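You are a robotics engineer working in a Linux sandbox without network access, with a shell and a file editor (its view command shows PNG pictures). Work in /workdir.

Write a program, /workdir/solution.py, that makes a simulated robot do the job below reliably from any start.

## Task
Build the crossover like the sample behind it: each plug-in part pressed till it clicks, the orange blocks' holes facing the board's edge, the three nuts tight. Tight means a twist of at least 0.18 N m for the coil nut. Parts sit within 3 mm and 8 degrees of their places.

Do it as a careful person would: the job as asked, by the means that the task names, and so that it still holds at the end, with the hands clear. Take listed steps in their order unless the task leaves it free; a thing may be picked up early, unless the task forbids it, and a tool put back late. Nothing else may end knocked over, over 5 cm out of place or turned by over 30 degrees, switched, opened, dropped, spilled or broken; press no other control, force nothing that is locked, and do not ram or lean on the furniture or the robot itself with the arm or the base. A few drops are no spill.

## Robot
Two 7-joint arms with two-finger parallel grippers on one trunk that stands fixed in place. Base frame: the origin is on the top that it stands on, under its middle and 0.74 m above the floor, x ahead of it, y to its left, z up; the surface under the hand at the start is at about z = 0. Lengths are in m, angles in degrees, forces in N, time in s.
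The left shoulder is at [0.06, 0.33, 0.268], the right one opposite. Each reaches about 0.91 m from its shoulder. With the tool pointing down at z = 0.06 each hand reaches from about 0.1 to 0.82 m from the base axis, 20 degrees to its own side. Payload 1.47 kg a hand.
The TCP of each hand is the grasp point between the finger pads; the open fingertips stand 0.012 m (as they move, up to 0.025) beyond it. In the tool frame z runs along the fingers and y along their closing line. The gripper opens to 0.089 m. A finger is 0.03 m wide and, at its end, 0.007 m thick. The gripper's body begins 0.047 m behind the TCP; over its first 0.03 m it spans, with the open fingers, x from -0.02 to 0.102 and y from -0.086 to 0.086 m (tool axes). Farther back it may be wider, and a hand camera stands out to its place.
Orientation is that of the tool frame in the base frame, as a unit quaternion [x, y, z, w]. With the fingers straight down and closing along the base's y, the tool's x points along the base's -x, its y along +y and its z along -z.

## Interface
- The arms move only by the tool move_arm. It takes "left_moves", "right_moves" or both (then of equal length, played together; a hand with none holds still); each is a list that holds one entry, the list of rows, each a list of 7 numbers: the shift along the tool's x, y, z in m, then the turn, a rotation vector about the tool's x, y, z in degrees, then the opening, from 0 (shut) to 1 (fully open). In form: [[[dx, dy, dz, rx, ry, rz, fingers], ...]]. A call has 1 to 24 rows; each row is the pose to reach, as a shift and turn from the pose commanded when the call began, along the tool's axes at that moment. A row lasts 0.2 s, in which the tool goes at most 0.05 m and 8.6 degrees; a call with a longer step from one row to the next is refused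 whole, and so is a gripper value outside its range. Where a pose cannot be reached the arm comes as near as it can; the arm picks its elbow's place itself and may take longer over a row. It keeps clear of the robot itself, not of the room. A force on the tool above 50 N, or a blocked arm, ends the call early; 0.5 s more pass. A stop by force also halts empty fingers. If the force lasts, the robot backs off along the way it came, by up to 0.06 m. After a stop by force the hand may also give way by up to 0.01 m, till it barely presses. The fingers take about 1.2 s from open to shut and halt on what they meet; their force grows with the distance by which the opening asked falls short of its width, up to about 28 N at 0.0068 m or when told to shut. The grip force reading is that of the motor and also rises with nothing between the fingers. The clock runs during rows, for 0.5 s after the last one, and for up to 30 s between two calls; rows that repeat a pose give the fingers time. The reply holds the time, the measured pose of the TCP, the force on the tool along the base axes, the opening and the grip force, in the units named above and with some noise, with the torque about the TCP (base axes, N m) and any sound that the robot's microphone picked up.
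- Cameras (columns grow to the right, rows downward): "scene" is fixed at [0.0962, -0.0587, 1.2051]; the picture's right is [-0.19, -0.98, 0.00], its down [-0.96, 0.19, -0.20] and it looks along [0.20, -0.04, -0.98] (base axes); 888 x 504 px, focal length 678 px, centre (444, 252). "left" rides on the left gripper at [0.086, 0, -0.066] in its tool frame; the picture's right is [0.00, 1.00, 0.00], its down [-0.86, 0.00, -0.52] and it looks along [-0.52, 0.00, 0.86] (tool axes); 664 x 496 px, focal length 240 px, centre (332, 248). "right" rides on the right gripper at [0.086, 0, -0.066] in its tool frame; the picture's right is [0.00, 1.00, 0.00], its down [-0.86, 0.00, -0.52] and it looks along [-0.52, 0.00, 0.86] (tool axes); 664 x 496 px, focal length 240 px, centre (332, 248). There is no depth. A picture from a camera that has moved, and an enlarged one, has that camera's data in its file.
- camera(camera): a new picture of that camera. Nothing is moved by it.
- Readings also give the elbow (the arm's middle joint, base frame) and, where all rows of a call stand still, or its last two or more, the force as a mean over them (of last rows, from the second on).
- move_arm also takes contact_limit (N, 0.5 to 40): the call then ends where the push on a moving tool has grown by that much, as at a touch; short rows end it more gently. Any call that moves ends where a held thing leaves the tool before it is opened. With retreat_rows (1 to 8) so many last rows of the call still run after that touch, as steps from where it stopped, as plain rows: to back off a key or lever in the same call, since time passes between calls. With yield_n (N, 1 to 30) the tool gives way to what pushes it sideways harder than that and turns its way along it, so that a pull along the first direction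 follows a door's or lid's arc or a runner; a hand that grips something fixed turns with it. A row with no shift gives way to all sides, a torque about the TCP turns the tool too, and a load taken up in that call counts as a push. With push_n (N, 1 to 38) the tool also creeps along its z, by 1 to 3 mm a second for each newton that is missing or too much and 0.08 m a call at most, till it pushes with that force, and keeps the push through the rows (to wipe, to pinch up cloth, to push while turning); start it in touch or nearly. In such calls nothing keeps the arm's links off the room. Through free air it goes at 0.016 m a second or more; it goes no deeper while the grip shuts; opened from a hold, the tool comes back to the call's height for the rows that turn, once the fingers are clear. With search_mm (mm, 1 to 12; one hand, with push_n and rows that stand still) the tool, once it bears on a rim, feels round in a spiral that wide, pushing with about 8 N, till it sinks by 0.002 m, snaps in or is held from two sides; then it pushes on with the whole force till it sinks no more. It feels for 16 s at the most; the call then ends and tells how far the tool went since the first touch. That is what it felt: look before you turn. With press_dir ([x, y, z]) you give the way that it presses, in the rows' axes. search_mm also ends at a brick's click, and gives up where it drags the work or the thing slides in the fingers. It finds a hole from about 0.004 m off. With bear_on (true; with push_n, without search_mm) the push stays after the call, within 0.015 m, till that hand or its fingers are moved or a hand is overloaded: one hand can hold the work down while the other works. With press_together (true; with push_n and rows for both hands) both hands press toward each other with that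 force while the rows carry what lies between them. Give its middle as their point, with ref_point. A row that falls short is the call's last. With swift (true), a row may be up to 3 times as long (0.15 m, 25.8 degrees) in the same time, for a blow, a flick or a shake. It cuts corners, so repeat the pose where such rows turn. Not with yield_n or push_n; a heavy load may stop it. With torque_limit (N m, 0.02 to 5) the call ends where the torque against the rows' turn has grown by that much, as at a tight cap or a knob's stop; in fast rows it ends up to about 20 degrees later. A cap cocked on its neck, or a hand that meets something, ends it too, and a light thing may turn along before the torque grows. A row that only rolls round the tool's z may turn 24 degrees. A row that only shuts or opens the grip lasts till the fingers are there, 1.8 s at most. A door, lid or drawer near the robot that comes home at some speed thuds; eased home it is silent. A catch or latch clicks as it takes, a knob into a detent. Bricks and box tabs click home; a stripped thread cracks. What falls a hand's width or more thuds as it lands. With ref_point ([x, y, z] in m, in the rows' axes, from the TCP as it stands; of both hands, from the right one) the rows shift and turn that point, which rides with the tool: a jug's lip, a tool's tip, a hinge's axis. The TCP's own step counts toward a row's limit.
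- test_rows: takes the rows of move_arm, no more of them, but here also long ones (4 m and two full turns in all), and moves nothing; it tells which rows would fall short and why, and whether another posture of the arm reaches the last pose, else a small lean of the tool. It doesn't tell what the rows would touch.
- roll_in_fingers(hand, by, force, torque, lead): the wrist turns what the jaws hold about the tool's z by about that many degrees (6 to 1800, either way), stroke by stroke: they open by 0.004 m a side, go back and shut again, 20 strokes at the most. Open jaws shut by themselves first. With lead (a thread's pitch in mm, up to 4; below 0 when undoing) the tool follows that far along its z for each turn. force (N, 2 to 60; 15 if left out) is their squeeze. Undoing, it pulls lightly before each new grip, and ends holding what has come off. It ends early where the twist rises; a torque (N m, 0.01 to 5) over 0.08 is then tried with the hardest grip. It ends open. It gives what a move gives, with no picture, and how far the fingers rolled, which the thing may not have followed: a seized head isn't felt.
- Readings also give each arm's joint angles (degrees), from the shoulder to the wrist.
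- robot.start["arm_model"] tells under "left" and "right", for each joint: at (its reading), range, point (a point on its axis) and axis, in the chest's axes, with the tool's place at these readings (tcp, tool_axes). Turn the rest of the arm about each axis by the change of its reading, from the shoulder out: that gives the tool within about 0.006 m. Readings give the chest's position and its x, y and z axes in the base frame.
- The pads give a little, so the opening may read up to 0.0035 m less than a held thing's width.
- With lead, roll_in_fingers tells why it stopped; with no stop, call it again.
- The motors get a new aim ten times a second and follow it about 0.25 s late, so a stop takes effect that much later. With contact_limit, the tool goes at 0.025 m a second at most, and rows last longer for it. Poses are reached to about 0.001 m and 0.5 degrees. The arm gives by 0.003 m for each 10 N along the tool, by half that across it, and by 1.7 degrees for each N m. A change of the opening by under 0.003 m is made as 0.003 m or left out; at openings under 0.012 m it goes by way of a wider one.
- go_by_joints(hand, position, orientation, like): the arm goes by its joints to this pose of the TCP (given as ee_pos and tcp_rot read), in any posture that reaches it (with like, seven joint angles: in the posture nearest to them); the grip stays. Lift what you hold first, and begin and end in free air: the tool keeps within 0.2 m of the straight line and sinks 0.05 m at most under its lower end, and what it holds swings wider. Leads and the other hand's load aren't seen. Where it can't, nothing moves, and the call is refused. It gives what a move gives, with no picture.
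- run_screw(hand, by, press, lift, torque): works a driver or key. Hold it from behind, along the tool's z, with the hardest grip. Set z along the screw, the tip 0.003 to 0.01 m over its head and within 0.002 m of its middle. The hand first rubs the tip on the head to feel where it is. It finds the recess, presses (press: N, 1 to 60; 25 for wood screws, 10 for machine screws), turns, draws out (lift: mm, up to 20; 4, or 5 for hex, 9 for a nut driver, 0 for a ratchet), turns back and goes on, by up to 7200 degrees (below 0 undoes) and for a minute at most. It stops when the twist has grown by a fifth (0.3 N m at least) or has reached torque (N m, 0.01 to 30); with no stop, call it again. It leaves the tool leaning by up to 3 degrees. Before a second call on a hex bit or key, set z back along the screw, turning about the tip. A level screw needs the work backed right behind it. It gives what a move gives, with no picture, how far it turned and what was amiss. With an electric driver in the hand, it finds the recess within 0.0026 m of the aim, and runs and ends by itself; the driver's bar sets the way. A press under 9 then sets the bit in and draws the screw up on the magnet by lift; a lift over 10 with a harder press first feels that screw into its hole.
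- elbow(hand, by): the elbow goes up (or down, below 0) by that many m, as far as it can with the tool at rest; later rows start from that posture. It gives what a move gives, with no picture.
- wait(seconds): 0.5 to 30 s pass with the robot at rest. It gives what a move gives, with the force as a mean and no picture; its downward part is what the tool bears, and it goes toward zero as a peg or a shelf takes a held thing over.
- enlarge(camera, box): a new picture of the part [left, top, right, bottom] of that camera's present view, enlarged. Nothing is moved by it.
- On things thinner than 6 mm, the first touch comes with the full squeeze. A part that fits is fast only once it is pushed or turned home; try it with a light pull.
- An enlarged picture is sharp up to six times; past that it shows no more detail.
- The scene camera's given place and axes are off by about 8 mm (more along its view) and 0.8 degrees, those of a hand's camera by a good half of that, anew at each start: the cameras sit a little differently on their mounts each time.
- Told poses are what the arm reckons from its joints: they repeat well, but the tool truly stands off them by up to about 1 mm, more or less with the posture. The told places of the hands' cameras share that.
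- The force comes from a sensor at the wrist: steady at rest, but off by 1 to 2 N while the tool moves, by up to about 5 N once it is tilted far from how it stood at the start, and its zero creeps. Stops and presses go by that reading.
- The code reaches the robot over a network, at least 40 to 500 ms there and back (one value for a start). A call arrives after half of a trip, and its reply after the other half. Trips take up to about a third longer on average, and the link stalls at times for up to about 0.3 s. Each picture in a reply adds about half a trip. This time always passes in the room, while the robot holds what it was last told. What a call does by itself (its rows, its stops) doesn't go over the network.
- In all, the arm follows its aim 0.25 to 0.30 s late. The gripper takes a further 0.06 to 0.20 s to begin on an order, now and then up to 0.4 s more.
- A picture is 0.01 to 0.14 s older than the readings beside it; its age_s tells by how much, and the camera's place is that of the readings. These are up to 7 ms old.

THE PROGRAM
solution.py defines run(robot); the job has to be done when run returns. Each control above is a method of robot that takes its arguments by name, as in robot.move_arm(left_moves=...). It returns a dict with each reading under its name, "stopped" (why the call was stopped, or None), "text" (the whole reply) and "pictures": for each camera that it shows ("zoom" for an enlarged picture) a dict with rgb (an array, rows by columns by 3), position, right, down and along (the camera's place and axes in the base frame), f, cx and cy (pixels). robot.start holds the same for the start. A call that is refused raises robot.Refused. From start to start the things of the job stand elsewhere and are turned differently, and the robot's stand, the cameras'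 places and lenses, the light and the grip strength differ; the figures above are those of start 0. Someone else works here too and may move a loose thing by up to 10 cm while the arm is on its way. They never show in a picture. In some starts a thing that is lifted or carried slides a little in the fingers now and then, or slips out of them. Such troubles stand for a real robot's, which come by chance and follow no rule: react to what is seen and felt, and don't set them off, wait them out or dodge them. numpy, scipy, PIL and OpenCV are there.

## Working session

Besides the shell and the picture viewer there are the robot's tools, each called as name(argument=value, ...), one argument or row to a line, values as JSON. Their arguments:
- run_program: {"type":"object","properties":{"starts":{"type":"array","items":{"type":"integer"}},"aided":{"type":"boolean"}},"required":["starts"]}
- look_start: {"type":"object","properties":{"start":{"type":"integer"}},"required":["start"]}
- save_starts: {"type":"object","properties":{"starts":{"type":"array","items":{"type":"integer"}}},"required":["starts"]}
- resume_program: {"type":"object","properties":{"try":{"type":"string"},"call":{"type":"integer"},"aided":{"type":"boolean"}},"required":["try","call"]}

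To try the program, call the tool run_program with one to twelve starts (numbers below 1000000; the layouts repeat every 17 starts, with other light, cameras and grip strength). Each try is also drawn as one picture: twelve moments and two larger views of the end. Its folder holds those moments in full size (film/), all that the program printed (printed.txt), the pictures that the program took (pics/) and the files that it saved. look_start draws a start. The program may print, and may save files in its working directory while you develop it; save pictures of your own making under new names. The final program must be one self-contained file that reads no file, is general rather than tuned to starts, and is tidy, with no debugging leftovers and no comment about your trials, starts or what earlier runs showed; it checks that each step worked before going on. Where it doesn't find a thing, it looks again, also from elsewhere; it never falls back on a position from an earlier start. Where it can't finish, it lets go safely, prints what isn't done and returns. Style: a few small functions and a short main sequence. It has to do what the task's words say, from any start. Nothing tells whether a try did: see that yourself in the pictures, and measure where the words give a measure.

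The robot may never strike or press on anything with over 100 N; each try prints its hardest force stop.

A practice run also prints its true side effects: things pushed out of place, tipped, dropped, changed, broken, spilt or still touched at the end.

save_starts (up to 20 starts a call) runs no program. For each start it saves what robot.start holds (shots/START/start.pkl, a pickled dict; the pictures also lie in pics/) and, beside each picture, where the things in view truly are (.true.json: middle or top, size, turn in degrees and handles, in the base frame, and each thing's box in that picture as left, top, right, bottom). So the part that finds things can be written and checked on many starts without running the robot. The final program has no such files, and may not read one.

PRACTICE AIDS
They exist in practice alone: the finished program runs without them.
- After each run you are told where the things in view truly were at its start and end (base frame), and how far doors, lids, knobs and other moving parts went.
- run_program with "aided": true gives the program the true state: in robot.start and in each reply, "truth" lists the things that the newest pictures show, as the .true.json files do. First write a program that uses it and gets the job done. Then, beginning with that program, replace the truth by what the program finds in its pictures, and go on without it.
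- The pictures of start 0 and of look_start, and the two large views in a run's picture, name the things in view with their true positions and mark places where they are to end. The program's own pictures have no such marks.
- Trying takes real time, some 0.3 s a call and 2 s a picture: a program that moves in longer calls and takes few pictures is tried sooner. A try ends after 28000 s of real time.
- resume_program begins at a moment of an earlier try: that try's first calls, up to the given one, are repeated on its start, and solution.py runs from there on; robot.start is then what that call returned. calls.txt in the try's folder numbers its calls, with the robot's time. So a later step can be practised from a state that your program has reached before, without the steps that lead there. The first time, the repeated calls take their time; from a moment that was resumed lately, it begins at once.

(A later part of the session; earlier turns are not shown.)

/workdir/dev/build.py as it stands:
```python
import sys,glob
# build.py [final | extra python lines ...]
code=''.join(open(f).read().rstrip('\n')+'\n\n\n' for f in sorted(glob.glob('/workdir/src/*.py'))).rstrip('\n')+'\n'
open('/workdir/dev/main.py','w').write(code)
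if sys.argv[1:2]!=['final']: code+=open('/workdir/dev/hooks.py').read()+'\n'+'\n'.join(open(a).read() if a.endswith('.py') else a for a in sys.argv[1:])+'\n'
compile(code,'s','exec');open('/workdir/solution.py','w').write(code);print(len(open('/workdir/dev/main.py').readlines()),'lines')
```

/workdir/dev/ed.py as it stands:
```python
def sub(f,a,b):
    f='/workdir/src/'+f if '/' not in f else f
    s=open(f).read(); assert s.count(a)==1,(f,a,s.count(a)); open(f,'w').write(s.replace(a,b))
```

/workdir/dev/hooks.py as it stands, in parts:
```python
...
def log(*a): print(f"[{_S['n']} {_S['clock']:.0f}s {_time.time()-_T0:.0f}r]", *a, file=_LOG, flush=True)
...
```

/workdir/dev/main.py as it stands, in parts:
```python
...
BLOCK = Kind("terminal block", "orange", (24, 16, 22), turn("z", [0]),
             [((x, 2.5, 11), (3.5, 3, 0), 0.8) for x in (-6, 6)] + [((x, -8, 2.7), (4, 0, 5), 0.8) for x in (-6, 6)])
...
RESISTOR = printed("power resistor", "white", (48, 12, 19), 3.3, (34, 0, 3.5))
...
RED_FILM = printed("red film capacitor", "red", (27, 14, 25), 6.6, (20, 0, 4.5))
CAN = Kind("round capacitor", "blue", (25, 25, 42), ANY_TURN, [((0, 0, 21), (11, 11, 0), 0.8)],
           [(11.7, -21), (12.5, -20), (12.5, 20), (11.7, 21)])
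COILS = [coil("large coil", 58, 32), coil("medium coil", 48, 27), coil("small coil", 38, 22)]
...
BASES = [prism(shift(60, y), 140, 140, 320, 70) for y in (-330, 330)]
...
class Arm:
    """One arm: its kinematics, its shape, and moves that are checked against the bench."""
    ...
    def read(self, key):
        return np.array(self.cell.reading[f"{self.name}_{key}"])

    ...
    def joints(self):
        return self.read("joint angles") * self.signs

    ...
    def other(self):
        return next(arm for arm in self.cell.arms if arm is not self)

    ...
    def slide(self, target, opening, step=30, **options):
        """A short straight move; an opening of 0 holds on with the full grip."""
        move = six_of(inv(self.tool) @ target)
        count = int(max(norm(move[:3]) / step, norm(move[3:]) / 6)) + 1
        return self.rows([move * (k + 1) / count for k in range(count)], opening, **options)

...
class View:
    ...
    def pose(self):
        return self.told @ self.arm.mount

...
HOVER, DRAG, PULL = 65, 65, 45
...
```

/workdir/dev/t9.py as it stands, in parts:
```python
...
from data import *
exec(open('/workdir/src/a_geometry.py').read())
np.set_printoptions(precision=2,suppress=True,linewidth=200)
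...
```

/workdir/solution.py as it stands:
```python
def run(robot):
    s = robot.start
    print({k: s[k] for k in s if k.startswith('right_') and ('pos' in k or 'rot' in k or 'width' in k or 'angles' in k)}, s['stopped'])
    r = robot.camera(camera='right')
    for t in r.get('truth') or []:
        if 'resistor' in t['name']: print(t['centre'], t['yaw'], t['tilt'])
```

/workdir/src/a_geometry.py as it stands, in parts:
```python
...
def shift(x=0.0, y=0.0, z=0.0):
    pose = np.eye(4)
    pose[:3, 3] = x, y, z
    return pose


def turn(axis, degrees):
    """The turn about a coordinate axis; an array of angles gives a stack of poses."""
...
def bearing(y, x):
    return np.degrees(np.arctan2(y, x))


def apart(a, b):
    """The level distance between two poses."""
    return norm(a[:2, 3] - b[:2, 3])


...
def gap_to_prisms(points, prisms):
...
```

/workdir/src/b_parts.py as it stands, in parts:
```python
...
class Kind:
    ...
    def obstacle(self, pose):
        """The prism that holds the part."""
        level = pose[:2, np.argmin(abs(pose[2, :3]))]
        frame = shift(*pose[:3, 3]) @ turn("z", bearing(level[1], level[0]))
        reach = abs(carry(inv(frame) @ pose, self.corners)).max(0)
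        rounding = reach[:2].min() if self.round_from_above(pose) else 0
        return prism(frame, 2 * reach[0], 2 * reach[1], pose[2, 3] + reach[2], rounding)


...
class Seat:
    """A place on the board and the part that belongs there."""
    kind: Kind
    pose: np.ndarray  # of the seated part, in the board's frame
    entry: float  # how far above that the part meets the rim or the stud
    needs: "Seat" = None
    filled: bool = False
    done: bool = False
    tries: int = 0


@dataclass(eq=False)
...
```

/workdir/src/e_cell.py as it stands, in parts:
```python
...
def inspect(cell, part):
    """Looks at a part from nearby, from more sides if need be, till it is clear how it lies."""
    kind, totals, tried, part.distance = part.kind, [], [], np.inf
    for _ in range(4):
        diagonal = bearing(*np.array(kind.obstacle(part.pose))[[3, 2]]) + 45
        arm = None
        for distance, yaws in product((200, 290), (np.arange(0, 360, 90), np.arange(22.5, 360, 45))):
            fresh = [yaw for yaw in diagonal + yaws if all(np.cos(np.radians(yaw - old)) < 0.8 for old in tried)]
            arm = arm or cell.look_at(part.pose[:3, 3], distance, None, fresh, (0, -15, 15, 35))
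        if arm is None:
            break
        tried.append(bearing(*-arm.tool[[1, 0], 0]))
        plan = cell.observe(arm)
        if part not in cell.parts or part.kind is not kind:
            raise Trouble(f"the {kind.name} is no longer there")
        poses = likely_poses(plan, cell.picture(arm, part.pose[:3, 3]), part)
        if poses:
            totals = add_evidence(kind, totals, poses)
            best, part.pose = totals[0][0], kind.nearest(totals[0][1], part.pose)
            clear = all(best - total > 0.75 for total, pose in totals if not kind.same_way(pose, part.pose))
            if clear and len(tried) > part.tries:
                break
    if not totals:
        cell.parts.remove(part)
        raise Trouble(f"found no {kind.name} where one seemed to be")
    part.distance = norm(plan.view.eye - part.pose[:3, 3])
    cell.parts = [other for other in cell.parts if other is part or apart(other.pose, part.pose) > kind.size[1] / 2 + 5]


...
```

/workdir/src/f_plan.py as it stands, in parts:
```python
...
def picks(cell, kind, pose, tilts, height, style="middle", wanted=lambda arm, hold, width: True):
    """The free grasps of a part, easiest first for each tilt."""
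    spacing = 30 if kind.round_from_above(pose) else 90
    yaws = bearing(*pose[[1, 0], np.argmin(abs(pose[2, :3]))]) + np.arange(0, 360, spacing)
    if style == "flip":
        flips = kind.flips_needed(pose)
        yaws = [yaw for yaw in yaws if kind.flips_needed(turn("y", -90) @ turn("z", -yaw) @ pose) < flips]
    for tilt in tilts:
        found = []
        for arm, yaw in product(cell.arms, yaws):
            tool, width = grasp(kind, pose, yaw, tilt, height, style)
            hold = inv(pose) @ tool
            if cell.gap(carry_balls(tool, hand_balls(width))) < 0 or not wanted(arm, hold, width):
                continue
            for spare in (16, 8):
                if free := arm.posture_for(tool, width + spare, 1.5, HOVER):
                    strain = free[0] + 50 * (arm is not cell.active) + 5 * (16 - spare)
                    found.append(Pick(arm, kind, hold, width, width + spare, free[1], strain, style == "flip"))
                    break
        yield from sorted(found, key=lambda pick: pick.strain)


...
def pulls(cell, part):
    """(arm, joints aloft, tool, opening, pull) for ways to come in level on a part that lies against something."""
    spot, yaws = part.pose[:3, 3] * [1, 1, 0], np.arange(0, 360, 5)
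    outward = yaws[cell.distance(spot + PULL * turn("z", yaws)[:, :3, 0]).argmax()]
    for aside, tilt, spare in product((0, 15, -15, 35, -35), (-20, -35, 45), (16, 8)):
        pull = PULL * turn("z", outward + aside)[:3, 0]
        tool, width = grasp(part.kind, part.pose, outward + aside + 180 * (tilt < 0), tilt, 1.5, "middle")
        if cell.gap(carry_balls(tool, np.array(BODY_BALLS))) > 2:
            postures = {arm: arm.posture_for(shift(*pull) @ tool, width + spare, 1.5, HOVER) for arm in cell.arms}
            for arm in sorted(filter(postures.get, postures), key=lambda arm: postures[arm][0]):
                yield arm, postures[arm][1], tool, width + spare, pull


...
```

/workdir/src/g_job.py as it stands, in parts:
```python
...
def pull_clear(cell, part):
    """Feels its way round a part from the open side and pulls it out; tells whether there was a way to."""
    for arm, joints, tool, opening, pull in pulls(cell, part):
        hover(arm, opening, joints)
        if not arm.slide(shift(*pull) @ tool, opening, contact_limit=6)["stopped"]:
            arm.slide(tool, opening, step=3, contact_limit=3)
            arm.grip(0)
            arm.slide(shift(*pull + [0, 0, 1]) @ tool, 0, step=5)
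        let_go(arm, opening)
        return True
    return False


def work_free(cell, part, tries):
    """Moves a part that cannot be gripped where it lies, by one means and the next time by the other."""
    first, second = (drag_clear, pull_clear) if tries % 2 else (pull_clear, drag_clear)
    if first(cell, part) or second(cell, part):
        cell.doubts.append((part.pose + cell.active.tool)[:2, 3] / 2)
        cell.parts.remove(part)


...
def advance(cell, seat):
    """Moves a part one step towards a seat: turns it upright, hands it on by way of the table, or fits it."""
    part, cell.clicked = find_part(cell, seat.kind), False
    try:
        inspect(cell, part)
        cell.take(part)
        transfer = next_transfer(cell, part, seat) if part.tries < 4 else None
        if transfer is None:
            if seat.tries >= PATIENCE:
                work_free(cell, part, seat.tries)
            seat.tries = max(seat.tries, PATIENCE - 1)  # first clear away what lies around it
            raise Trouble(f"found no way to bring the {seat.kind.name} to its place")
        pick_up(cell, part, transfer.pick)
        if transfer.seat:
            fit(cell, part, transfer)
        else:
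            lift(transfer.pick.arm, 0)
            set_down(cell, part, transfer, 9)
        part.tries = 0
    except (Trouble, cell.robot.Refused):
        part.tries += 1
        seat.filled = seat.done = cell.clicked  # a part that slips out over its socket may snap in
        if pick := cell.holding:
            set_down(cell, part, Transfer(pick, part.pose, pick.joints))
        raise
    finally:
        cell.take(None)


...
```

resume_program(
  try="056_start541",
  call=674,
  aided=true,
)

```text
start 541: the program ran to its end; ended at 1053 s after 1 calls; force stops 0; side effects: none; picture: runs/057_start541/film.png
truly, at the start (base frame, m): crossover board middle [0.247, -0.051, 0.026], turned -89.0 degrees; large coil middle [0.395, 0.362, 0.016], turned -160.0 degrees; medium coil middle [0.157, 0.161, 0.014], turned 45.0 degrees; small coil middle [0.411, 0.053, 0.011], turned 54.0 degrees; coil nut middle [0.378, 0.134, 0.009], turned -158.0 degrees; coil nut middle [0.36, 0.215, 0.009], turned -70.0 degrees; coil nut middle [0.444, 0.167, 0.009], turned -83.0 degrees; round capacitor middle [0.403, -0.109, 0.013], turned -16.0 degrees; round capacitor middle [0.196, -0.34, 0.013], turned 102.0 degrees; film capacitor middle [0.302, -0.519, 0.009], turned -30.0 degrees; film capacitor middle [0.324, -0.434, 0.007], turned 32.0 degrees; power resistor middle [0.077, -0.259, 0.006], turned 7.0 degrees; power resistor middle [0.068, -0.08, 0.006], turned -140.0 degrees; terminal block middle [0.107, -0.143, 0.008], turned 148.0 degrees; terminal block middle [0.242, -0.343, 0.011], turned -94.0 degrees; terminal block middle [0.322, -0.297, 0.011], turned -33.0 degrees
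truly, at the end (base frame, m): crossover board middle [0.248, -0.05, 0.026], turned -89.0 degrees; large coil middle [0.302, 0.053, 0.026], turned 148.0 degrees; medium coil middle [0.303, -0.042, 0.023], turned 7.0 degrees; small coil middle [0.304, -0.127, 0.021], turned 37.0 degrees; coil nut middle [0.378, 0.134, 0.009], turned -158.0 degrees; coil nut middle [0.36, 0.215, 0.009], turned -70.0 degrees; coil nut middle [0.444, 0.167, 0.009], turned -83.0 degrees; round capacitor middle [0.234, 0.071, 0.031], turned -66.0 degrees; round capacitor middle [0.235, 0.019, 0.031], turned 154.0 degrees; film capacitor middle [0.235, -0.039, 0.025], turned 91.0 degrees; film capacitor middle [0.236, -0.096, 0.022], turned -89.0 degrees; power resistor middle [0.077, -0.259, 0.006], turned 7.0 degrees; power resistor middle [0.259, -0.162, 0.019], turned 91.0 degrees; terminal block middle [0.177, -0.033, 0.021], turned -89.0 degrees; terminal block middle [0.177, 0.019, 0.021], turned -90.0 degrees; terminal block middle [0.176, 0.071, 0.021], turned -89.0 degrees
{'right_ee_pos': [0.0797, -0.247, 0.0296], 'right_tcp_rot': [0.757, 0.581, -0.237, 0.18], 'right_grip_width': 0.0668, 'right_joint angles': [41.9, -21.6, 40.9, 174.8, 17.4, 58.9, -12.7]} None
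[0.077, -0.259, 0.006] 7.0 90
[0.259, -0.162, 0.019] 91.0 0
```

```bash
cd /workdir; cat > dev/t49.py <<'E'
import glob,re,numpy as np
V=lambda s:np.array(s.split(),float)
for f in sorted(glob.glob('/workdir/runs/0[345][0-9]_start*/log.txt')):
    if int(f.split('/')[-2][:3])<33: continue
    L=open(f).read().split('\n');kind=None
    for i,l in enumerate(L):
        if '== fill' in l: kind=re.search(r'fill ([a-z ]+?) \[',l)[1]
        m=re.search(r'(DRAGGED|PULLED) (True|False)? ?\[(.*?)\]',l)
        if not m or m[2]=='False': continue
        p=V(m[3]);k=None;nxt=None
        for j in range(i+1,len(L)):
            if '== fill' in L[j]: k=re.search(r'fill ([a-z ]+?) \[',L[j])[1]
            mm=re.search(r'inspected \[(.*?)\]',L[j])
            if mm and k==kind and np.linalg.norm(V(mm[1])[:2]-p[:2])<90: nxt=V(mm[1]);break
        r=lambda p:min(np.hypot(p[0]-60,p[1]-y) for y in(-330,330))
        print(f.split('/')[-2].replace('_start','/'),m[1][:4],kind[:7],p.round().astype(int)[:2],'r%.0f'%r(p),'-> r%.0f d%.0f'%(r(nxt),np.linalg.norm(nxt[:2]-p[:2])) if nxt is not None else '?',end=' | ')
E
python dev/t49.py
```

```text
033/51 DRAG termina [ 107 -243] r99 -> r156 d63 | 033/66 DRAG small c [ 77 240] r91 -> r153 d64 | 033/68 DRAG termina [ 108 -242] r100 -> r153 d64 | 033/80 DRAG red fil [  61 -248] r82 -> r140 d59 | 033/82 DRAG power r [  76 -259] r73 -> r103 d31 | 033/82 DRAG level l [  78 -422] r93 -> r143 d64 | 033/82 DRAG power r [  91 -231] r103 -> r165 d63 | 033/83 DRAG small c [ 80 238] r95 -> r155 d62 | 033/97 DRAG red fil [  62 -247] r83 -> r143 d64 | 033/99 DRAG power r [  77 -259] r73 -> r83 d10 | 033/99 DRAG level l [  77 -421] r93 -> r143 d65 | 033/99 DRAG power r [  79 -249] r83 -> r108 d26 | 033/99 DRAG power r [  92 -227] r108 -> r172 d64 | 036/112 DRAG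 round c [ 575 -265] r519 -> r509 d10 | 037/122 PULL termina [491  59] r509 -> r478 d38 | 037/126 DRAG round c [535  72] r540 -> r539 d3 | 037/126 PULL round c [533  70] r539 -> r508 d39 | 045/320 DRAG power r [  76 -260] r72 -> r105 d34 | 045/320 DRAG level l [  78 -422] r94 -> r145 d65 | 045/320 PULL power r [  83 -227] r105 -> r152 d47 | 045/335 DRAG red fil [  62 -247] r83 -> r142 d63 | 045/355 DRAG small c [ 80 240] r93 -> r93 d0 | 045/355 PULL small c [ 80 240] r93 -> r137 d44 | 045/391 DRAG termina [ 107 -244] r98 -> r158 d65 | 045/418 DRAG round c [ 575 -266] r519 -> r521 d6 | 045/418 PULL round c [ 578 -271] r521 -> r485 d44 | 052/505 DRAG red fil [  61 -248] r83 -> r143 d65 | 052/508 DRAG small c [ 86 226] r107 -> r170 d64 | 052/520 DRAG round c [ 575 -266] r519 -> r504 d17 | 052/522 DRAG red fil [  61 -247] r83 -> r141 d63 | 052/524 DRAG power r [  77 -260] r72 -> r86 d15 | 052/524 DRAG level l [  78 -422] r94 -> r144 d65 | 052/524 PULL power r [  79 -246] r86 -> r131 d44 | 
```

```bash
cd /workdir/dev; python - <<'E'
from ed import sub
sub('g_job.py','''            arm.slide(tool, opening, step=3, contact_limit=3)
            arm.grip(0)
            arm.slide(shift(*pull + [0, 0, 1]) @ tool, 0, step=5)
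''','''            arm.slide(tool, opening, step=3, contact_limit=3)
            short = norm((arm.tool - tool)[:3, 3]) > 3  # a shallow grip may squeeze the part in under an arm's foot
            grip = opening if short and gap_to_prisms(part.pose[:3, 3], BASES) < 50 else 0
            arm.grip(grip)
            arm.slide(shift(*pull + [0, 0, 1]) @ tool, grip, step=5)
''')
sub('g_job.py','''def work_free(cell, part, tries):
    """Moves a part that cannot be gripped where it lies, by one means and the next time by the other."""
    first, second = (drag_clear, pull_clear) if tries % 2 else (pull_clear, drag_clear)
''','''def work_free(cell, part, seat):
    """Moves a part that cannot be gripped where it lies, by one means and the next time by the other."""
    first, second = (pull_clear, drag_clear) if seat.dragged else (drag_clear, pull_clear)
    seat.dragged = not seat.dragged
''')
sub('g_job.py','work_free(cell, part, seat.tries)','work_free(cell, part, seat)')
sub('b_parts.py','''    done: bool = False
    tries: int = 0
''','''    done: bool = False
    dragged: bool = False  # its part has just been dragged
    tries: int = 0
''')
sub('f_plan.py','''    for aside, tilt, spare in product((0, 15, -15, 35, -35), (-20, -35, 45), (16, 8)):
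''','''    square = (facing(part.pose) - outward + 45) % 90 - 45
    for aside, tilt, spare in product((square, 0, 15, -15, 35, -35), (-20, -35, 45), (16, 8)):
''')
sub('f_plan.py','''    yaws = bearing(*pose[[1, 0], np.argmin(abs(pose[2, :3]))]) + np.arange(0, 360, spacing)
''','''    yaws = facing(pose) + np.arange(0, 360, spacing)
''')
sub('b_parts.py','''        level = pose[:2, np.argmin(abs(pose[2, :3]))]
        frame = shift(*pose[:3, 3]) @ turn("z", bearing(level[1], level[0]))
''','''        frame = shift(*pose[:3, 3]) @ turn("z", facing(pose))
''')
sub('a_geometry.py','''def apart(a, b):
''','''def facing(pose):
    """The bearing of a pose's most level axis."""
    return bearing(*pose[[1, 0], np.argmin(abs(pose[2, :3]))])


def apart(a, b):
''')
sub('e_cell.py','''diagonal = bearing(*np.array(kind.obstacle(part.pose))[[3, 2]]) + 45''','''diagonal = facing(part.pose) + 45''')
E
cd ..; python dev/build.py final; python dev/near.py runs/056_start548 110 -390 0 9999 330
```

```text
1676 lines
8
```

View /workdir/view/a.png

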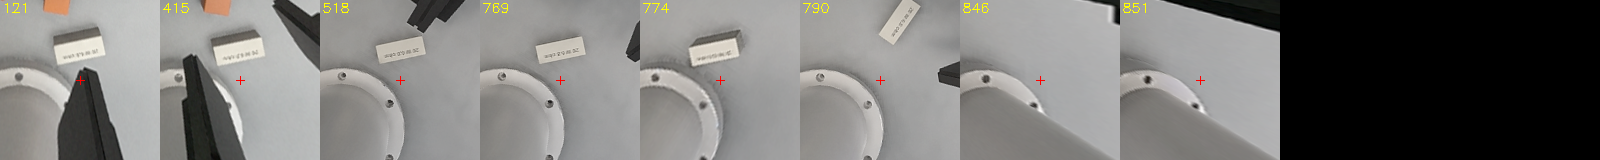

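```bash
cd /workdir; cat > dev/exp_free.py <<'E'
import os as _os
_N=int(_os.getcwd().split('start')[-1]);_KEEP={14:[RESISTOR],10:[CAN],12:[RED_FILM],15:[COILS[2]],0:[BLOCK]}[_N%17]
_oms=make_seats
def make_seats(slot):
    S=[s for s in _oms(slot) if s.kind in _KEEP]
    for s in S: s.dragged=_N<1080
    return S
_oslide=Arm.slide
def _slide(self,target,opening,step=30,**o):
    r=_oslide(self,target,opening,step,**o)
    if o.get('contact_limit')==3: log('   PULL-IN short',(self.tool-target)[:3,3],r['stopped'] and r['stopped'][:40],self.name,self.joints.round(),'open',opening)
    return r
Arm.slide=_slide
E
python dev/build.py dev/exp_free.py
```

```text
1676 lines
```

run_program(
  starts=[1034,1051,1068,1085,1102,1030,1098,1032,1020],
  aided=true,
)

```text
start 1034: the program ran to its end; ended at 631 s after 382 calls; force stops 0; side effects: none; picture: runs/058_start1034/film.png
truly, at the start (base frame, m): crossover board middle [0.247, -0.051, 0.026], turned -89.0 degrees; large coil middle [0.395, 0.362, 0.016], turned -160.0 degrees; medium coil middle [0.157, 0.161, 0.014], turned 45.0 degrees; small coil middle [0.411, 0.053, 0.011], turned 54.0 degrees; coil nut middle [0.378, 0.134, 0.009], turned -158.0 degrees; coil nut middle [0.36, 0.215, 0.009], turned -70.0 degrees; coil nut middle [0.444, 0.167, 0.009], turned -83.0 degrees; round capacitor middle [0.403, -0.109, 0.013], turned -16.0 degrees; round capacitor middle [0.196, -0.34, 0.013], turned 102.0 degrees; film capacitor middle [0.302, -0.519, 0.009], turned -30.0 degrees; film capacitor middle [0.324, -0.434, 0.007], turned 32.0 degrees; power resistor middle [0.077, -0.259, 0.006], turned 7.0 degrees; power resistor middle [0.068, -0.08, 0.006], turned -140.0 degrees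; terminal block middle [0.107, -0.143, 0.008], turned 148.0 degrees; terminal block middle [0.242, -0.343, 0.011], turned -94.0 degrees; terminal block middle [0.322, -0.297, 0.011], turned -33.0 degrees
truly, at the end (base frame, m): crossover board middle [0.247, -0.051, 0.026], turned -89.0 degrees; large coil middle [0.395, 0.362, 0.016], turned -160.0 degrees; medium coil middle [0.157, 0.161, 0.014], turned 45.0 degrees; small coil middle [0.411, 0.053, 0.011], turned 54.0 degrees; coil nut middle [0.378, 0.134, 0.009], turned -158.0 degrees; coil nut middle [0.36, 0.215, 0.009], turned -70.0 degrees; coil nut middle [0.444, 0.167, 0.009], turned -83.0 degrees; round capacitor middle [0.403, -0.109, 0.013], turned -16.0 degrees; round capacitor middle [0.196, -0.34, 0.013], turned 102.0 degrees; film capacitor middle [0.302, -0.519, 0.009], turned -30.0 degrees; film capacitor middle [0.324, -0.434, 0.007], turned 32.0 degrees; power resistor middle [0.259, -0.162, 0.019], turned 91.0 degrees; power resistor middle [0.221, -0.163, 0.019], turned -89.0 degrees; terminal block middle [0.107, -0.143, 0.008], turned 148.0 degrees; terminal block middle [0.242, -0.343, 0.011], turned -94.0 degrees; terminal block middle [0.322, -0.297, 0.011], turned -33.0 degrees
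Setback: found no way to bring the power resistor to its place
Setback: found no way to bring the power resistor to its place
Setback: found no way to bring the power resistor to its place
Setback: found no way to bring the power resistor to its place
Setback: the fingers did not get the power resistor
Setback: the power resistor is no longer there

start 1051: the program ran to its end; ended at 480 s after 307 calls; force stops 1, the hardest at 50 N; side effects: none; picture: runs/058_start1051/film.png
truly, at the start (base frame, m): crossover board middle [0.247, -0.051, 0.026], turned -89.0 degrees; large coil middle [0.395, 0.363, 0.016], turned -160.0 degrees; medium coil middle [0.157, 0.161, 0.014], turned 45.0 degrees; small coil middle [0.411, 0.053, 0.011], turned 54.0 degrees; coil nut middle [0.378, 0.134, 0.009], turned -158.0 degrees; coil nut middle [0.36, 0.215, 0.009], turned -70.0 degrees; coil nut middle [0.444, 0.167, 0.009], turned -83.0 degrees; round capacitor middle [0.403, -0.109, 0.013], turned -16.0 degrees; round capacitor middle [0.196, -0.34, 0.013], turned 102.0 degrees; film capacitor middle [0.302, -0.519, 0.009], turned -30.0 degrees; film capacitor middle [0.324, -0.434, 0.007], turned 32.0 degrees; power resistor middle [0.077, -0.259, 0.006], turned 7.0 degrees; power resistor middle [0.068, -0.08, 0.006], turned -140.0 degrees; terminal block middle [0.107, -0.143, 0.008], turned 148.0 degrees; terminal block middle [0.242, -0.343, 0.011], turned -94.0 degrees; terminal block middle [0.322, -0.297, 0.011], turned -33.0 degrees
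truly, at the end (base frame, m): crossover board middle [0.247, -0.051, 0.026], turned -89.0 degrees; large coil middle [0.395, 0.363, 0.016], turned -160.0 degrees; medium coil middle [0.157, 0.161, 0.014], turned 45.0 degrees; small coil middle [0.411, 0.053, 0.011], turned 54.0 degrees; coil nut middle [0.378, 0.134, 0.009], turned -158.0 degrees; coil nut middle [0.36, 0.215, 0.009], turned -70.0 degrees; coil nut middle [0.444, 0.167, 0.009], turned -83.0 degrees; round capacitor middle [0.403, -0.109, 0.013], turned -16.0 degrees; round capacitor middle [0.196, -0.34, 0.013], turned 102.0 degrees; film capacitor middle [0.302, -0.519, 0.009], turned -30.0 degrees; film capacitor middle [0.324, -0.434, 0.007], turned 32.0 degrees; power resistor middle [0.259, -0.162, 0.019], turned 91.0 degrees; power resistor middle [0.221, -0.163, 0.019], turned -89.0 degrees; terminal block middle [0.107, -0.143, 0.008], turned 148.0 degrees; terminal block middle [0.242, -0.343, 0.011], turned -94.0 degrees; terminal block middle [0.322, -0.297, 0.011], turned -33.0 degrees
Setback: found no way to bring the power resistor to its place
Setback: found no way to bring the power resistor to its place
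Setback: found no way to bring the power resistor to its place
Setback: found no way to bring the power resistor to its place
Setback: found no way to bring the power resistor to its place

start 1068: the program ran to its end; ended at 512 s after 316 calls; force stops 0; side effects: none; picture: runs/058_start1068/film.png
truly, at the start (base frame, m): crossover board middle [0.247, -0.051, 0.026], turned -89.0 degrees; large coil middle [0.395, 0.362, 0.016], turned -160.0 degrees; medium coil middle [0.157, 0.161, 0.014], turned 45.0 degrees; small coil middle [0.411, 0.053, 0.011], turned 54.0 degrees; coil nut middle [0.378, 0.134, 0.009], turned -158.0 degrees; coil nut middle [0.36, 0.215, 0.009], turned -70.0 degrees; coil nut middle [0.444, 0.167, 0.009], turned -83.0 degrees; round capacitor middle [0.403, -0.109, 0.013], turned -16.0 degrees; round capacitor middle [0.196, -0.34, 0.013], turned 102.0 degrees; film capacitor middle [0.302, -0.519, 0.009], turned -30.0 degrees; film capacitor middle [0.324, -0.434, 0.007], turned 32.0 degrees; power resistor middle [0.077, -0.259, 0.006], turned 7.0 degrees; power resistor middle [0.068, -0.08, 0.006], turned -140.0 degrees; terminal block middle [0.107, -0.143, 0.008], turned 148.0 degrees; terminal block middle [0.242, -0.343, 0.011], turned -94.0 degrees; terminal block middle [0.322, -0.297, 0.011], turned -33.0 degrees
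truly, at the end (base frame, m): crossover board middle [0.247, -0.051, 0.026], turned -89.0 degrees; large coil middle [0.395, 0.362, 0.016], turned -160.0 degrees; medium coil middle [0.157, 0.161, 0.014], turned 45.0 degrees; small coil middle [0.411, 0.053, 0.011], turned 54.0 degrees; coil nut middle [0.378, 0.134, 0.009], turned -158.0 degrees; coil nut middle [0.36, 0.215, 0.009], turned -70.0 degrees; coil nut middle [0.444, 0.167, 0.009], turned -83.0 degrees; round capacitor middle [0.403, -0.109, 0.013], turned -16.0 degrees; round capacitor middle [0.196, -0.34, 0.013], turned 102.0 degrees; film capacitor middle [0.302, -0.519, 0.009], turned -30.0 degrees; film capacitor middle [0.324, -0.434, 0.007], turned 32.0 degrees; power resistor middle [0.259, -0.162, 0.019], turned -89.0 degrees; power resistor middle [0.221, -0.163, 0.019], turned -89.0 degrees; terminal block middle [0.107, -0.143, 0.008], turned 148.0 degrees; terminal block middle [0.242, -0.343, 0.011], turned -94.0 degrees; terminal block middle [0.322, -0.297, 0.011], turned -33.0 degrees
Setback: found no way to bring the power resistor to its place
Setback: found no way to bring the power resistor to its place
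Setback: found no way to bring the power resistor to its place
Setback: found no way to bring the power resistor to its place

start 1085: the program ran to its end; ended at 429 s after 275 calls; force stops 1, the hardest at 50 N; side effects: none; picture: runs/058_start1085/film.png
truly, at the start (base frame, m): crossover board middle [0.247, -0.051, 0.026], turned -89.0 degrees; large coil middle [0.395, 0.362, 0.016], turned -160.0 degrees; medium coil middle [0.157, 0.161, 0.014], turned 45.0 degrees; small coil middle [0.411, 0.053, 0.011], turned 54.0 degrees; coil nut middle [0.378, 0.134, 0.009], turned -158.0 degrees; coil nut middle [0.36, 0.215, 0.009], turned -70.0 degrees; coil nut middle [0.444, 0.167, 0.009], turned -83.0 degrees; round capacitor middle [0.403, -0.109, 0.013], turned -16.0 degrees; round capacitor middle [0.196, -0.34, 0.013], turned 102.0 degrees; film capacitor middle [0.302, -0.519, 0.009], turned -30.0 degrees; film capacitor middle [0.324, -0.434, 0.007], turned 32.0 degrees; power resistor middle [0.077, -0.259, 0.006], turned 7.0 degrees; power resistor middle [0.068, -0.08, 0.006], turned -140.0 degrees; terminal block middle [0.107, -0.143, 0.008], turned 148.0 degrees; terminal block middle [0.242, -0.343, 0.011], turned -94.0 degrees; terminal block middle [0.322, -0.297, 0.011], turned -33.0 degrees
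truly, at the end (base frame, m): crossover board middle [0.247, -0.051, 0.026], turned -89.0 degrees; large coil middle [0.395, 0.362, 0.016], turned -160.0 degrees; medium coil middle [0.157, 0.161, 0.014], turned 45.0 degrees; small coil middle [0.411, 0.053, 0.011], turned 54.0 degrees; coil nut middle [0.378, 0.134, 0.009], turned -158.0 degrees; coil nut middle [0.36, 0.215, 0.009], turned -70.0 degrees; coil nut middle [0.444, 0.167, 0.009], turned -83.0 degrees; round capacitor middle [0.403, -0.109, 0.013], turned -16.0 degrees; round capacitor middle [0.196, -0.34, 0.013], turned 102.0 degrees; film capacitor middle [0.302, -0.519, 0.009], turned -30.0 degrees; film capacitor middle [0.324, -0.434, 0.007], turned 32.0 degrees; power resistor middle [0.259, -0.162, 0.019], turned -89.0 degrees; power resistor middle [0.221, -0.163, 0.019], turned -89.0 degrees; terminal block middle [0.107, -0.143, 0.008], turned 148.0 degrees; terminal block middle [0.242, -0.343, 0.011], turned -94.0 degrees; terminal block middle [0.322, -0.297, 0.011], turned -33.0 degrees
Setback: found no way to bring the power resistor to its place
Setback: found no way to bring the power resistor to its place
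Setback: found no way to bring the power resistor to its place

start 1102: the program ran to its end; ended at 706 s after 444 calls; force stops 0; side effects: none; picture: runs/058_start1102/film.png
truly, at the start (base frame, m): crossover board middle [0.247, -0.051, 0.026], turned -89.0 degrees; large coil middle [0.395, 0.362, 0.016], turned -160.0 degrees; medium coil middle [0.157, 0.161, 0.014], turned 45.0 degrees; small coil middle [0.411, 0.053, 0.011], turned 54.0 degrees; coil nut middle [0.378, 0.134, 0.009], turned -158.0 degrees; coil nut middle [0.36, 0.215, 0.009], turned -70.0 degrees; coil nut middle [0.444, 0.167, 0.009], turned -83.0 degrees; round capacitor middle [0.403, -0.109, 0.013], turned -16.0 degrees; round capacitor middle [0.196, -0.34, 0.013], turned 102.0 degrees; film capacitor middle [0.302, -0.519, 0.009], turned -30.0 degrees; film capacitor middle [0.324, -0.434, 0.007], turned 32.0 degrees; power resistor middle [0.077, -0.259, 0.006], turned 7.0 degrees; power resistor middle [0.068, -0.08, 0.006], turned -140.0 degrees; terminal block middle [0.107, -0.143, 0.008], turned 148.0 degrees; terminal block middle [0.242, -0.343, 0.011], turned -94.0 degrees; terminal block middle [0.322, -0.297, 0.011], turned -33.0 degrees
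truly, at the end (base frame, m): crossover board middle [0.247, -0.051, 0.026], turned -89.0 degrees; large coil middle [0.395, 0.362, 0.016], turned -160.0 degrees; medium coil middle [0.157, 0.161, 0.014], turned 45.0 degrees; small coil middle [0.411, 0.053, 0.011], turned 54.0 degrees; coil nut middle [0.378, 0.134, 0.009], turned -158.0 degrees; coil nut middle [0.36, 0.215, 0.009], turned -70.0 degrees; coil nut middle [0.444, 0.167, 0.009], turned -83.0 degrees; round capacitor middle [0.403, -0.109, 0.013], turned -16.0 degrees; round capacitor middle [0.196, -0.34, 0.013], turned 102.0 degrees; film capacitor middle [0.302, -0.519, 0.009], turned -30.0 degrees; film capacitor middle [0.324, -0.434, 0.007], turned 32.0 degrees; power resistor middle [0.259, -0.162, 0.019], turned 91.0 degrees; power resistor middle [0.221, -0.163, 0.019], turned -89.0 degrees; terminal block middle [0.107, -0.143, 0.008], turned 148.0 degrees; terminal block middle [0.242, -0.343, 0.011], turned -94.0 degrees; terminal block middle [0.322, -0.297, 0.011], turned -33.0 degrees
Setback: found no way to bring the power resistor to its place
Setback: found no way to bring the power resistor to its place
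Setback: found no way to bring the power resistor to its place
Setback: the fingers did not get the power resistor
Setback: the power resistor is no longer there
Setback: found no way to bring the power resistor to its place

start 1030: the program ran to its end; ended at 552 s after 336 calls; force stops 0; side effects: none; picture: runs/058_start1030/film.png
truly, at the start (base frame, m): crossover board middle [0.308, 0.036, 0.026], turned 97.0 degrees; large coil middle [0.189, 0.39, 0.016], turned -83.0 degrees; medium coil middle [0.09, 0.189, 0.014], turned 151.0 degrees; small coil middle [0.494, 0.458, 0.011], turned -163.0 degrees; coil nut middle [0.316, 0.281, 0.009], turned -7.0 degrees; coil nut middle [0.318, 0.356, 0.009], turned -122.0 degrees; coil nut middle [0.422, 0.302, 0.009], turned 41.0 degrees; round capacitor middle [0.574, -0.265, 0.013], turned -96.0 degrees; round capacitor middle [0.246, -0.237, 0.013], turned -85.0 degrees; film capacitor middle [0.129, -0.029, 0.009], turned 63.0 degrees; film capacitor middle [0.426, -0.357, 0.007], turned 23.0 degrees; power resistor middle [0.38, -0.285, 0.006], turned -33.0 degrees; power resistor middle [0.42, 0.361, 0.006], turned 5.0 degrees; terminal block middle [0.159, -0.159, 0.011], turned -99.0 degrees; terminal block middle [0.349, -0.159, 0.008], turned -58.0 degrees; terminal block middle [0.293, -0.341, 0.011], turned -32.0 degrees
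truly, at the end (base frame, m): crossover board middle [0.308, 0.036, 0.026], turned 97.0 degrees; large coil middle [0.189, 0.39, 0.016], turned -83.0 degrees; medium coil middle [0.09, 0.189, 0.014], turned 151.0 degrees; small coil middle [0.494, 0.458, 0.011], turned -163.0 degrees; coil nut middle [0.316, 0.281, 0.009], turned -7.0 degrees; coil nut middle [0.318, 0.356, 0.009], turned -122.0 degrees; coil nut middle [0.422, 0.302, 0.009], turned 41.0 degrees; round capacitor middle [0.335, -0.084, 0.031], turned -166.0 degrees; round capacitor middle [0.328, -0.032, 0.031], turned -25.0 degrees; film capacitor middle [0.129, -0.029, 0.009], turned 63.0 degrees; film capacitor middle [0.426, -0.357, 0.007], turned 23.0 degrees; power resistor middle [0.38, -0.285, 0.006], turned -33.0 degrees; power resistor middle [0.42, 0.361, 0.006], turned 5.0 degrees; terminal block middle [0.159, -0.159, 0.011], turned -99.0 degrees; terminal block middle [0.349, -0.159, 0.008], turned -58.0 degrees; terminal block middle [0.293, -0.341, 0.011], turned -32.0 degrees
Setback: found no way to bring the round capacitor to its place
Setback: found no way to bring the round capacitor to its place
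Setback: the round capacitor slipped out

start 1098: the program ran to its end; ended at 508 s after 313 calls; force stops 0; side effects: none; picture: runs/058_start1098/film.png
truly, at the start (base frame, m): crossover board middle [0.308, 0.036, 0.026], turned 97.0 degrees; large coil middle [0.189, 0.39, 0.016], turned -83.0 degrees; medium coil middle [0.09, 0.189, 0.014], turned 151.0 degrees; small coil middle [0.494, 0.458, 0.011], turned -163.0 degrees; coil nut middle [0.316, 0.281, 0.009], turned -7.0 degrees; coil nut middle [0.318, 0.356, 0.009], turned -122.0 degrees; coil nut middle [0.422, 0.302, 0.009], turned 41.0 degrees; round capacitor middle [0.574, -0.265, 0.013], turned -96.0 degrees; round capacitor middle [0.246, -0.237, 0.013], turned -85.0 degrees; film capacitor middle [0.129, -0.029, 0.009], turned 63.0 degrees; film capacitor middle [0.426, -0.356, 0.007], turned 23.0 degrees; power resistor middle [0.38, -0.285, 0.006], turned -33.0 degrees; power resistor middle [0.42, 0.361, 0.006], turned 5.0 degrees; terminal block middle [0.159, -0.159, 0.011], turned -99.0 degrees; terminal block middle [0.349, -0.159, 0.008], turned -58.0 degrees; terminal block middle [0.293, -0.341, 0.011], turned -32.0 degrees
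truly, at the end (base frame, m): crossover board middle [0.308, 0.036, 0.026], turned 97.0 degrees; large coil middle [0.189, 0.39, 0.016], turned -83.0 degrees; medium coil middle [0.09, 0.189, 0.014], turned 151.0 degrees; small coil middle [0.494, 0.458, 0.011], turned -163.0 degrees; coil nut middle [0.316, 0.281, 0.009], turned -7.0 degrees; coil nut middle [0.318, 0.356, 0.009], turned -122.0 degrees; coil nut middle [0.422, 0.302, 0.009], turned 41.0 degrees; round capacitor middle [0.336, -0.083, 0.031], turned 174.0 degrees; round capacitor middle [0.329, -0.032, 0.031], turned -57.0 degrees; film capacitor middle [0.129, -0.029, 0.009], turned 63.0 degrees; film capacitor middle [0.426, -0.356, 0.007], turned 23.0 degrees; power resistor middle [0.38, -0.285, 0.006], turned -33.0 degrees; power resistor middle [0.42, 0.361, 0.006], turned 5.0 degrees; terminal block middle [0.159, -0.159, 0.011], turned -99.0 degrees; terminal block middle [0.349, -0.159, 0.008], turned -58.0 degrees; terminal block middle [0.293, -0.341, 0.011], turned -32.0 degrees
Setback: found no way to bring the round capacitor to its place
Setback: found no way to bring the round capacitor to its place
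Setback: found no way to bring the round capacitor to its place

start 1032: the program ran to its end; ended at 324 s after 209 calls; force stops 0; side effects: none; picture: runs/058_start1032/film.png
truly, at the start (base frame, m): crossover board middle [0.264, 0.021, 0.026], turned -86.0 degrees; large coil middle [0.188, 0.406, 0.016], turned -76.0 degrees; medium coil middle [0.615, 0.226, 0.014], turned -176.0 degrees; small coil middle [0.369, 0.271, 0.011], turned 74.0 degrees; coil nut middle [0.306, 0.298, 0.009], turned -125.0 degrees; coil nut middle [0.465, 0.226, 0.009], turned -75.0 degrees; coil nut middle [0.426, 0.39, 0.009], turned -34.0 degrees; round capacitor middle [0.193, -0.211, 0.013], turned 44.0 degrees; round capacitor middle [0.279, -0.449, 0.013], turned -53.0 degrees; film capacitor middle [0.416, -0.174, 0.009], turned -159.0 degrees; film capacitor middle [0.062, -0.248, 0.007], turned -31.0 degrees; power resistor middle [0.377, -0.339, 0.006], turned -139.0 degrees; power resistor middle [0.22, 0.221, 0.006], turned 149.0 degrees; terminal block middle [0.342, -0.169, 0.008], turned 119.0 degrees; terminal block middle [0.32, -0.223, 0.011], turned -120.0 degrees; terminal block middle [0.269, -0.337, 0.008], turned -50.0 degrees
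truly, at the end (base frame, m): crossover board middle [0.264, 0.021, 0.026], turned -86.0 degrees; large coil middle [0.188, 0.406, 0.016], turned -76.0 degrees; medium coil middle [0.615, 0.226, 0.014], turned -176.0 degrees; small coil middle [0.369, 0.271, 0.011], turned 74.0 degrees; coil nut middle [0.306, 0.298, 0.009], turned -125.0 degrees; coil nut middle [0.465, 0.226, 0.009], turned -75.0 degrees; coil nut middle [0.426, 0.39, 0.009], turned -34.0 degrees; round capacitor middle [0.193, -0.211, 0.013], turned 44.0 degrees; round capacitor middle [0.279, -0.449, 0.013], turned -53.0 degrees; film capacitor middle [0.416, -0.174, 0.009], turned -159.0 degrees; film capacitor middle [0.256, -0.025, 0.022], turned -86.0 degrees; power resistor middle [0.377, -0.339, 0.006], turned -139.0 degrees; power resistor middle [0.22, 0.221, 0.006], turned 149.0 degrees; terminal block middle [0.342, -0.169, 0.008], turned 119.0 degrees; terminal block middle [0.32, -0.223, 0.011], turned -120.0 degrees; terminal block middle [0.269, -0.337, 0.008], turned -50.0 degrees
Setback: found no way to bring the red film capacitor to its place
Setback: found no way to bring the red film capacitor to its place
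Setback: found no way to bring the red film capacitor to its place

start 1020: the program ran to its end; ended at 1128 s after 588 calls; force stops 0; side effects: none; picture: runs/058_start1020/film.png
truly, at the start (base frame, m): crossover board middle [0.253, -0.121, 0.026], turned -89.0 degrees; large coil middle [0.107, -0.129, 0.016], turned -177.0 degrees; medium coil middle [0.178, 0.098, 0.014], turned 33.0 degrees; small coil middle [0.165, 0.265, 0.011], turned 178.0 degrees; coil nut middle [0.372, 0.061, 0.009], turned -75.0 degrees; coil nut middle [0.272, 0.158, 0.009], turned -109.0 degrees; coil nut middle [0.401, 0.27, 0.009], turned -167.0 degrees; round capacitor middle [0.339, -0.521, 0.013], turned 37.0 degrees; film capacitor middle [0.371, -0.349, 0.009], turned 159.0 degrees; film capacitor middle [0.423, -0.497, 0.007], turned -168.0 degrees; power resistor middle [0.153, -0.379, 0.006], turned -31.0 degrees; power resistor middle [0.429, 0.182, 0.006], turned -16.0 degrees; terminal block middle [0.107, -0.243, 0.011], turned -88.0 degrees; terminal block middle [0.278, -0.323, 0.011], turned -101.0 degrees; terminal block middle [0.295, -0.366, 0.008], turned -167.0 degrees; level link middle [0.349, -0.585, 0.007], turned -33.0 degrees
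truly, at the end (base frame, m): crossover board middle [0.254, -0.121, 0.026], turned -89.0 degrees; large coil middle [0.107, -0.129, 0.016], turned -177.0 degrees; medium coil middle [0.178, 0.098, 0.014], turned 33.0 degrees; small coil middle [0.165, 0.265, 0.011], turned 178.0 degrees; coil nut middle [0.372, 0.061, 0.009], turned -75.0 degrees; coil nut middle [0.272, 0.158, 0.009], turned -109.0 degrees; coil nut middle [0.401, 0.27, 0.009], turned -167.0 degrees; round capacitor middle [0.053, -0.438, 0.013], turned -17.0 degrees; round capacitor middle [0.339, -0.521, 0.013], turned 37.0 degrees; film capacitor middle [0.371, -0.349, 0.009], turned 159.0 degrees; film capacitor middle [0.423, -0.497, 0.007], turned -168.0 degrees; power resistor middle [0.153, -0.379, 0.006], turned -31.0 degrees; power resistor middle [0.429, 0.182, 0.006], turned -16.0 degrees; terminal block middle [0.107, -0.243, 0.011], turned -88.0 degrees; terminal block middle [0.183, -0.104, 0.021], turned -90.0 degrees; terminal block middle [0.182, 0.0, 0.021], turned -89.0 degrees
Setback: found no way to bring the terminal block to its place
Setback: found no way to bring the terminal block to its place
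Setback: found no free way for the arm
Setback: found no free way for the arm
Setback: found no free way for the arm
Setback: found no way to bring the terminal block to its place
Setback: found no free way for the arm
Setback: found no free way for the arm
Setback: found no free way for the arm
Setback: found no free way for the arm
Setback: found no free way for the arm
Setback: found no free way for the arm
Setback: found no free way for the arm
Setback: found no free way for the arm
Not done: the terminal block
```

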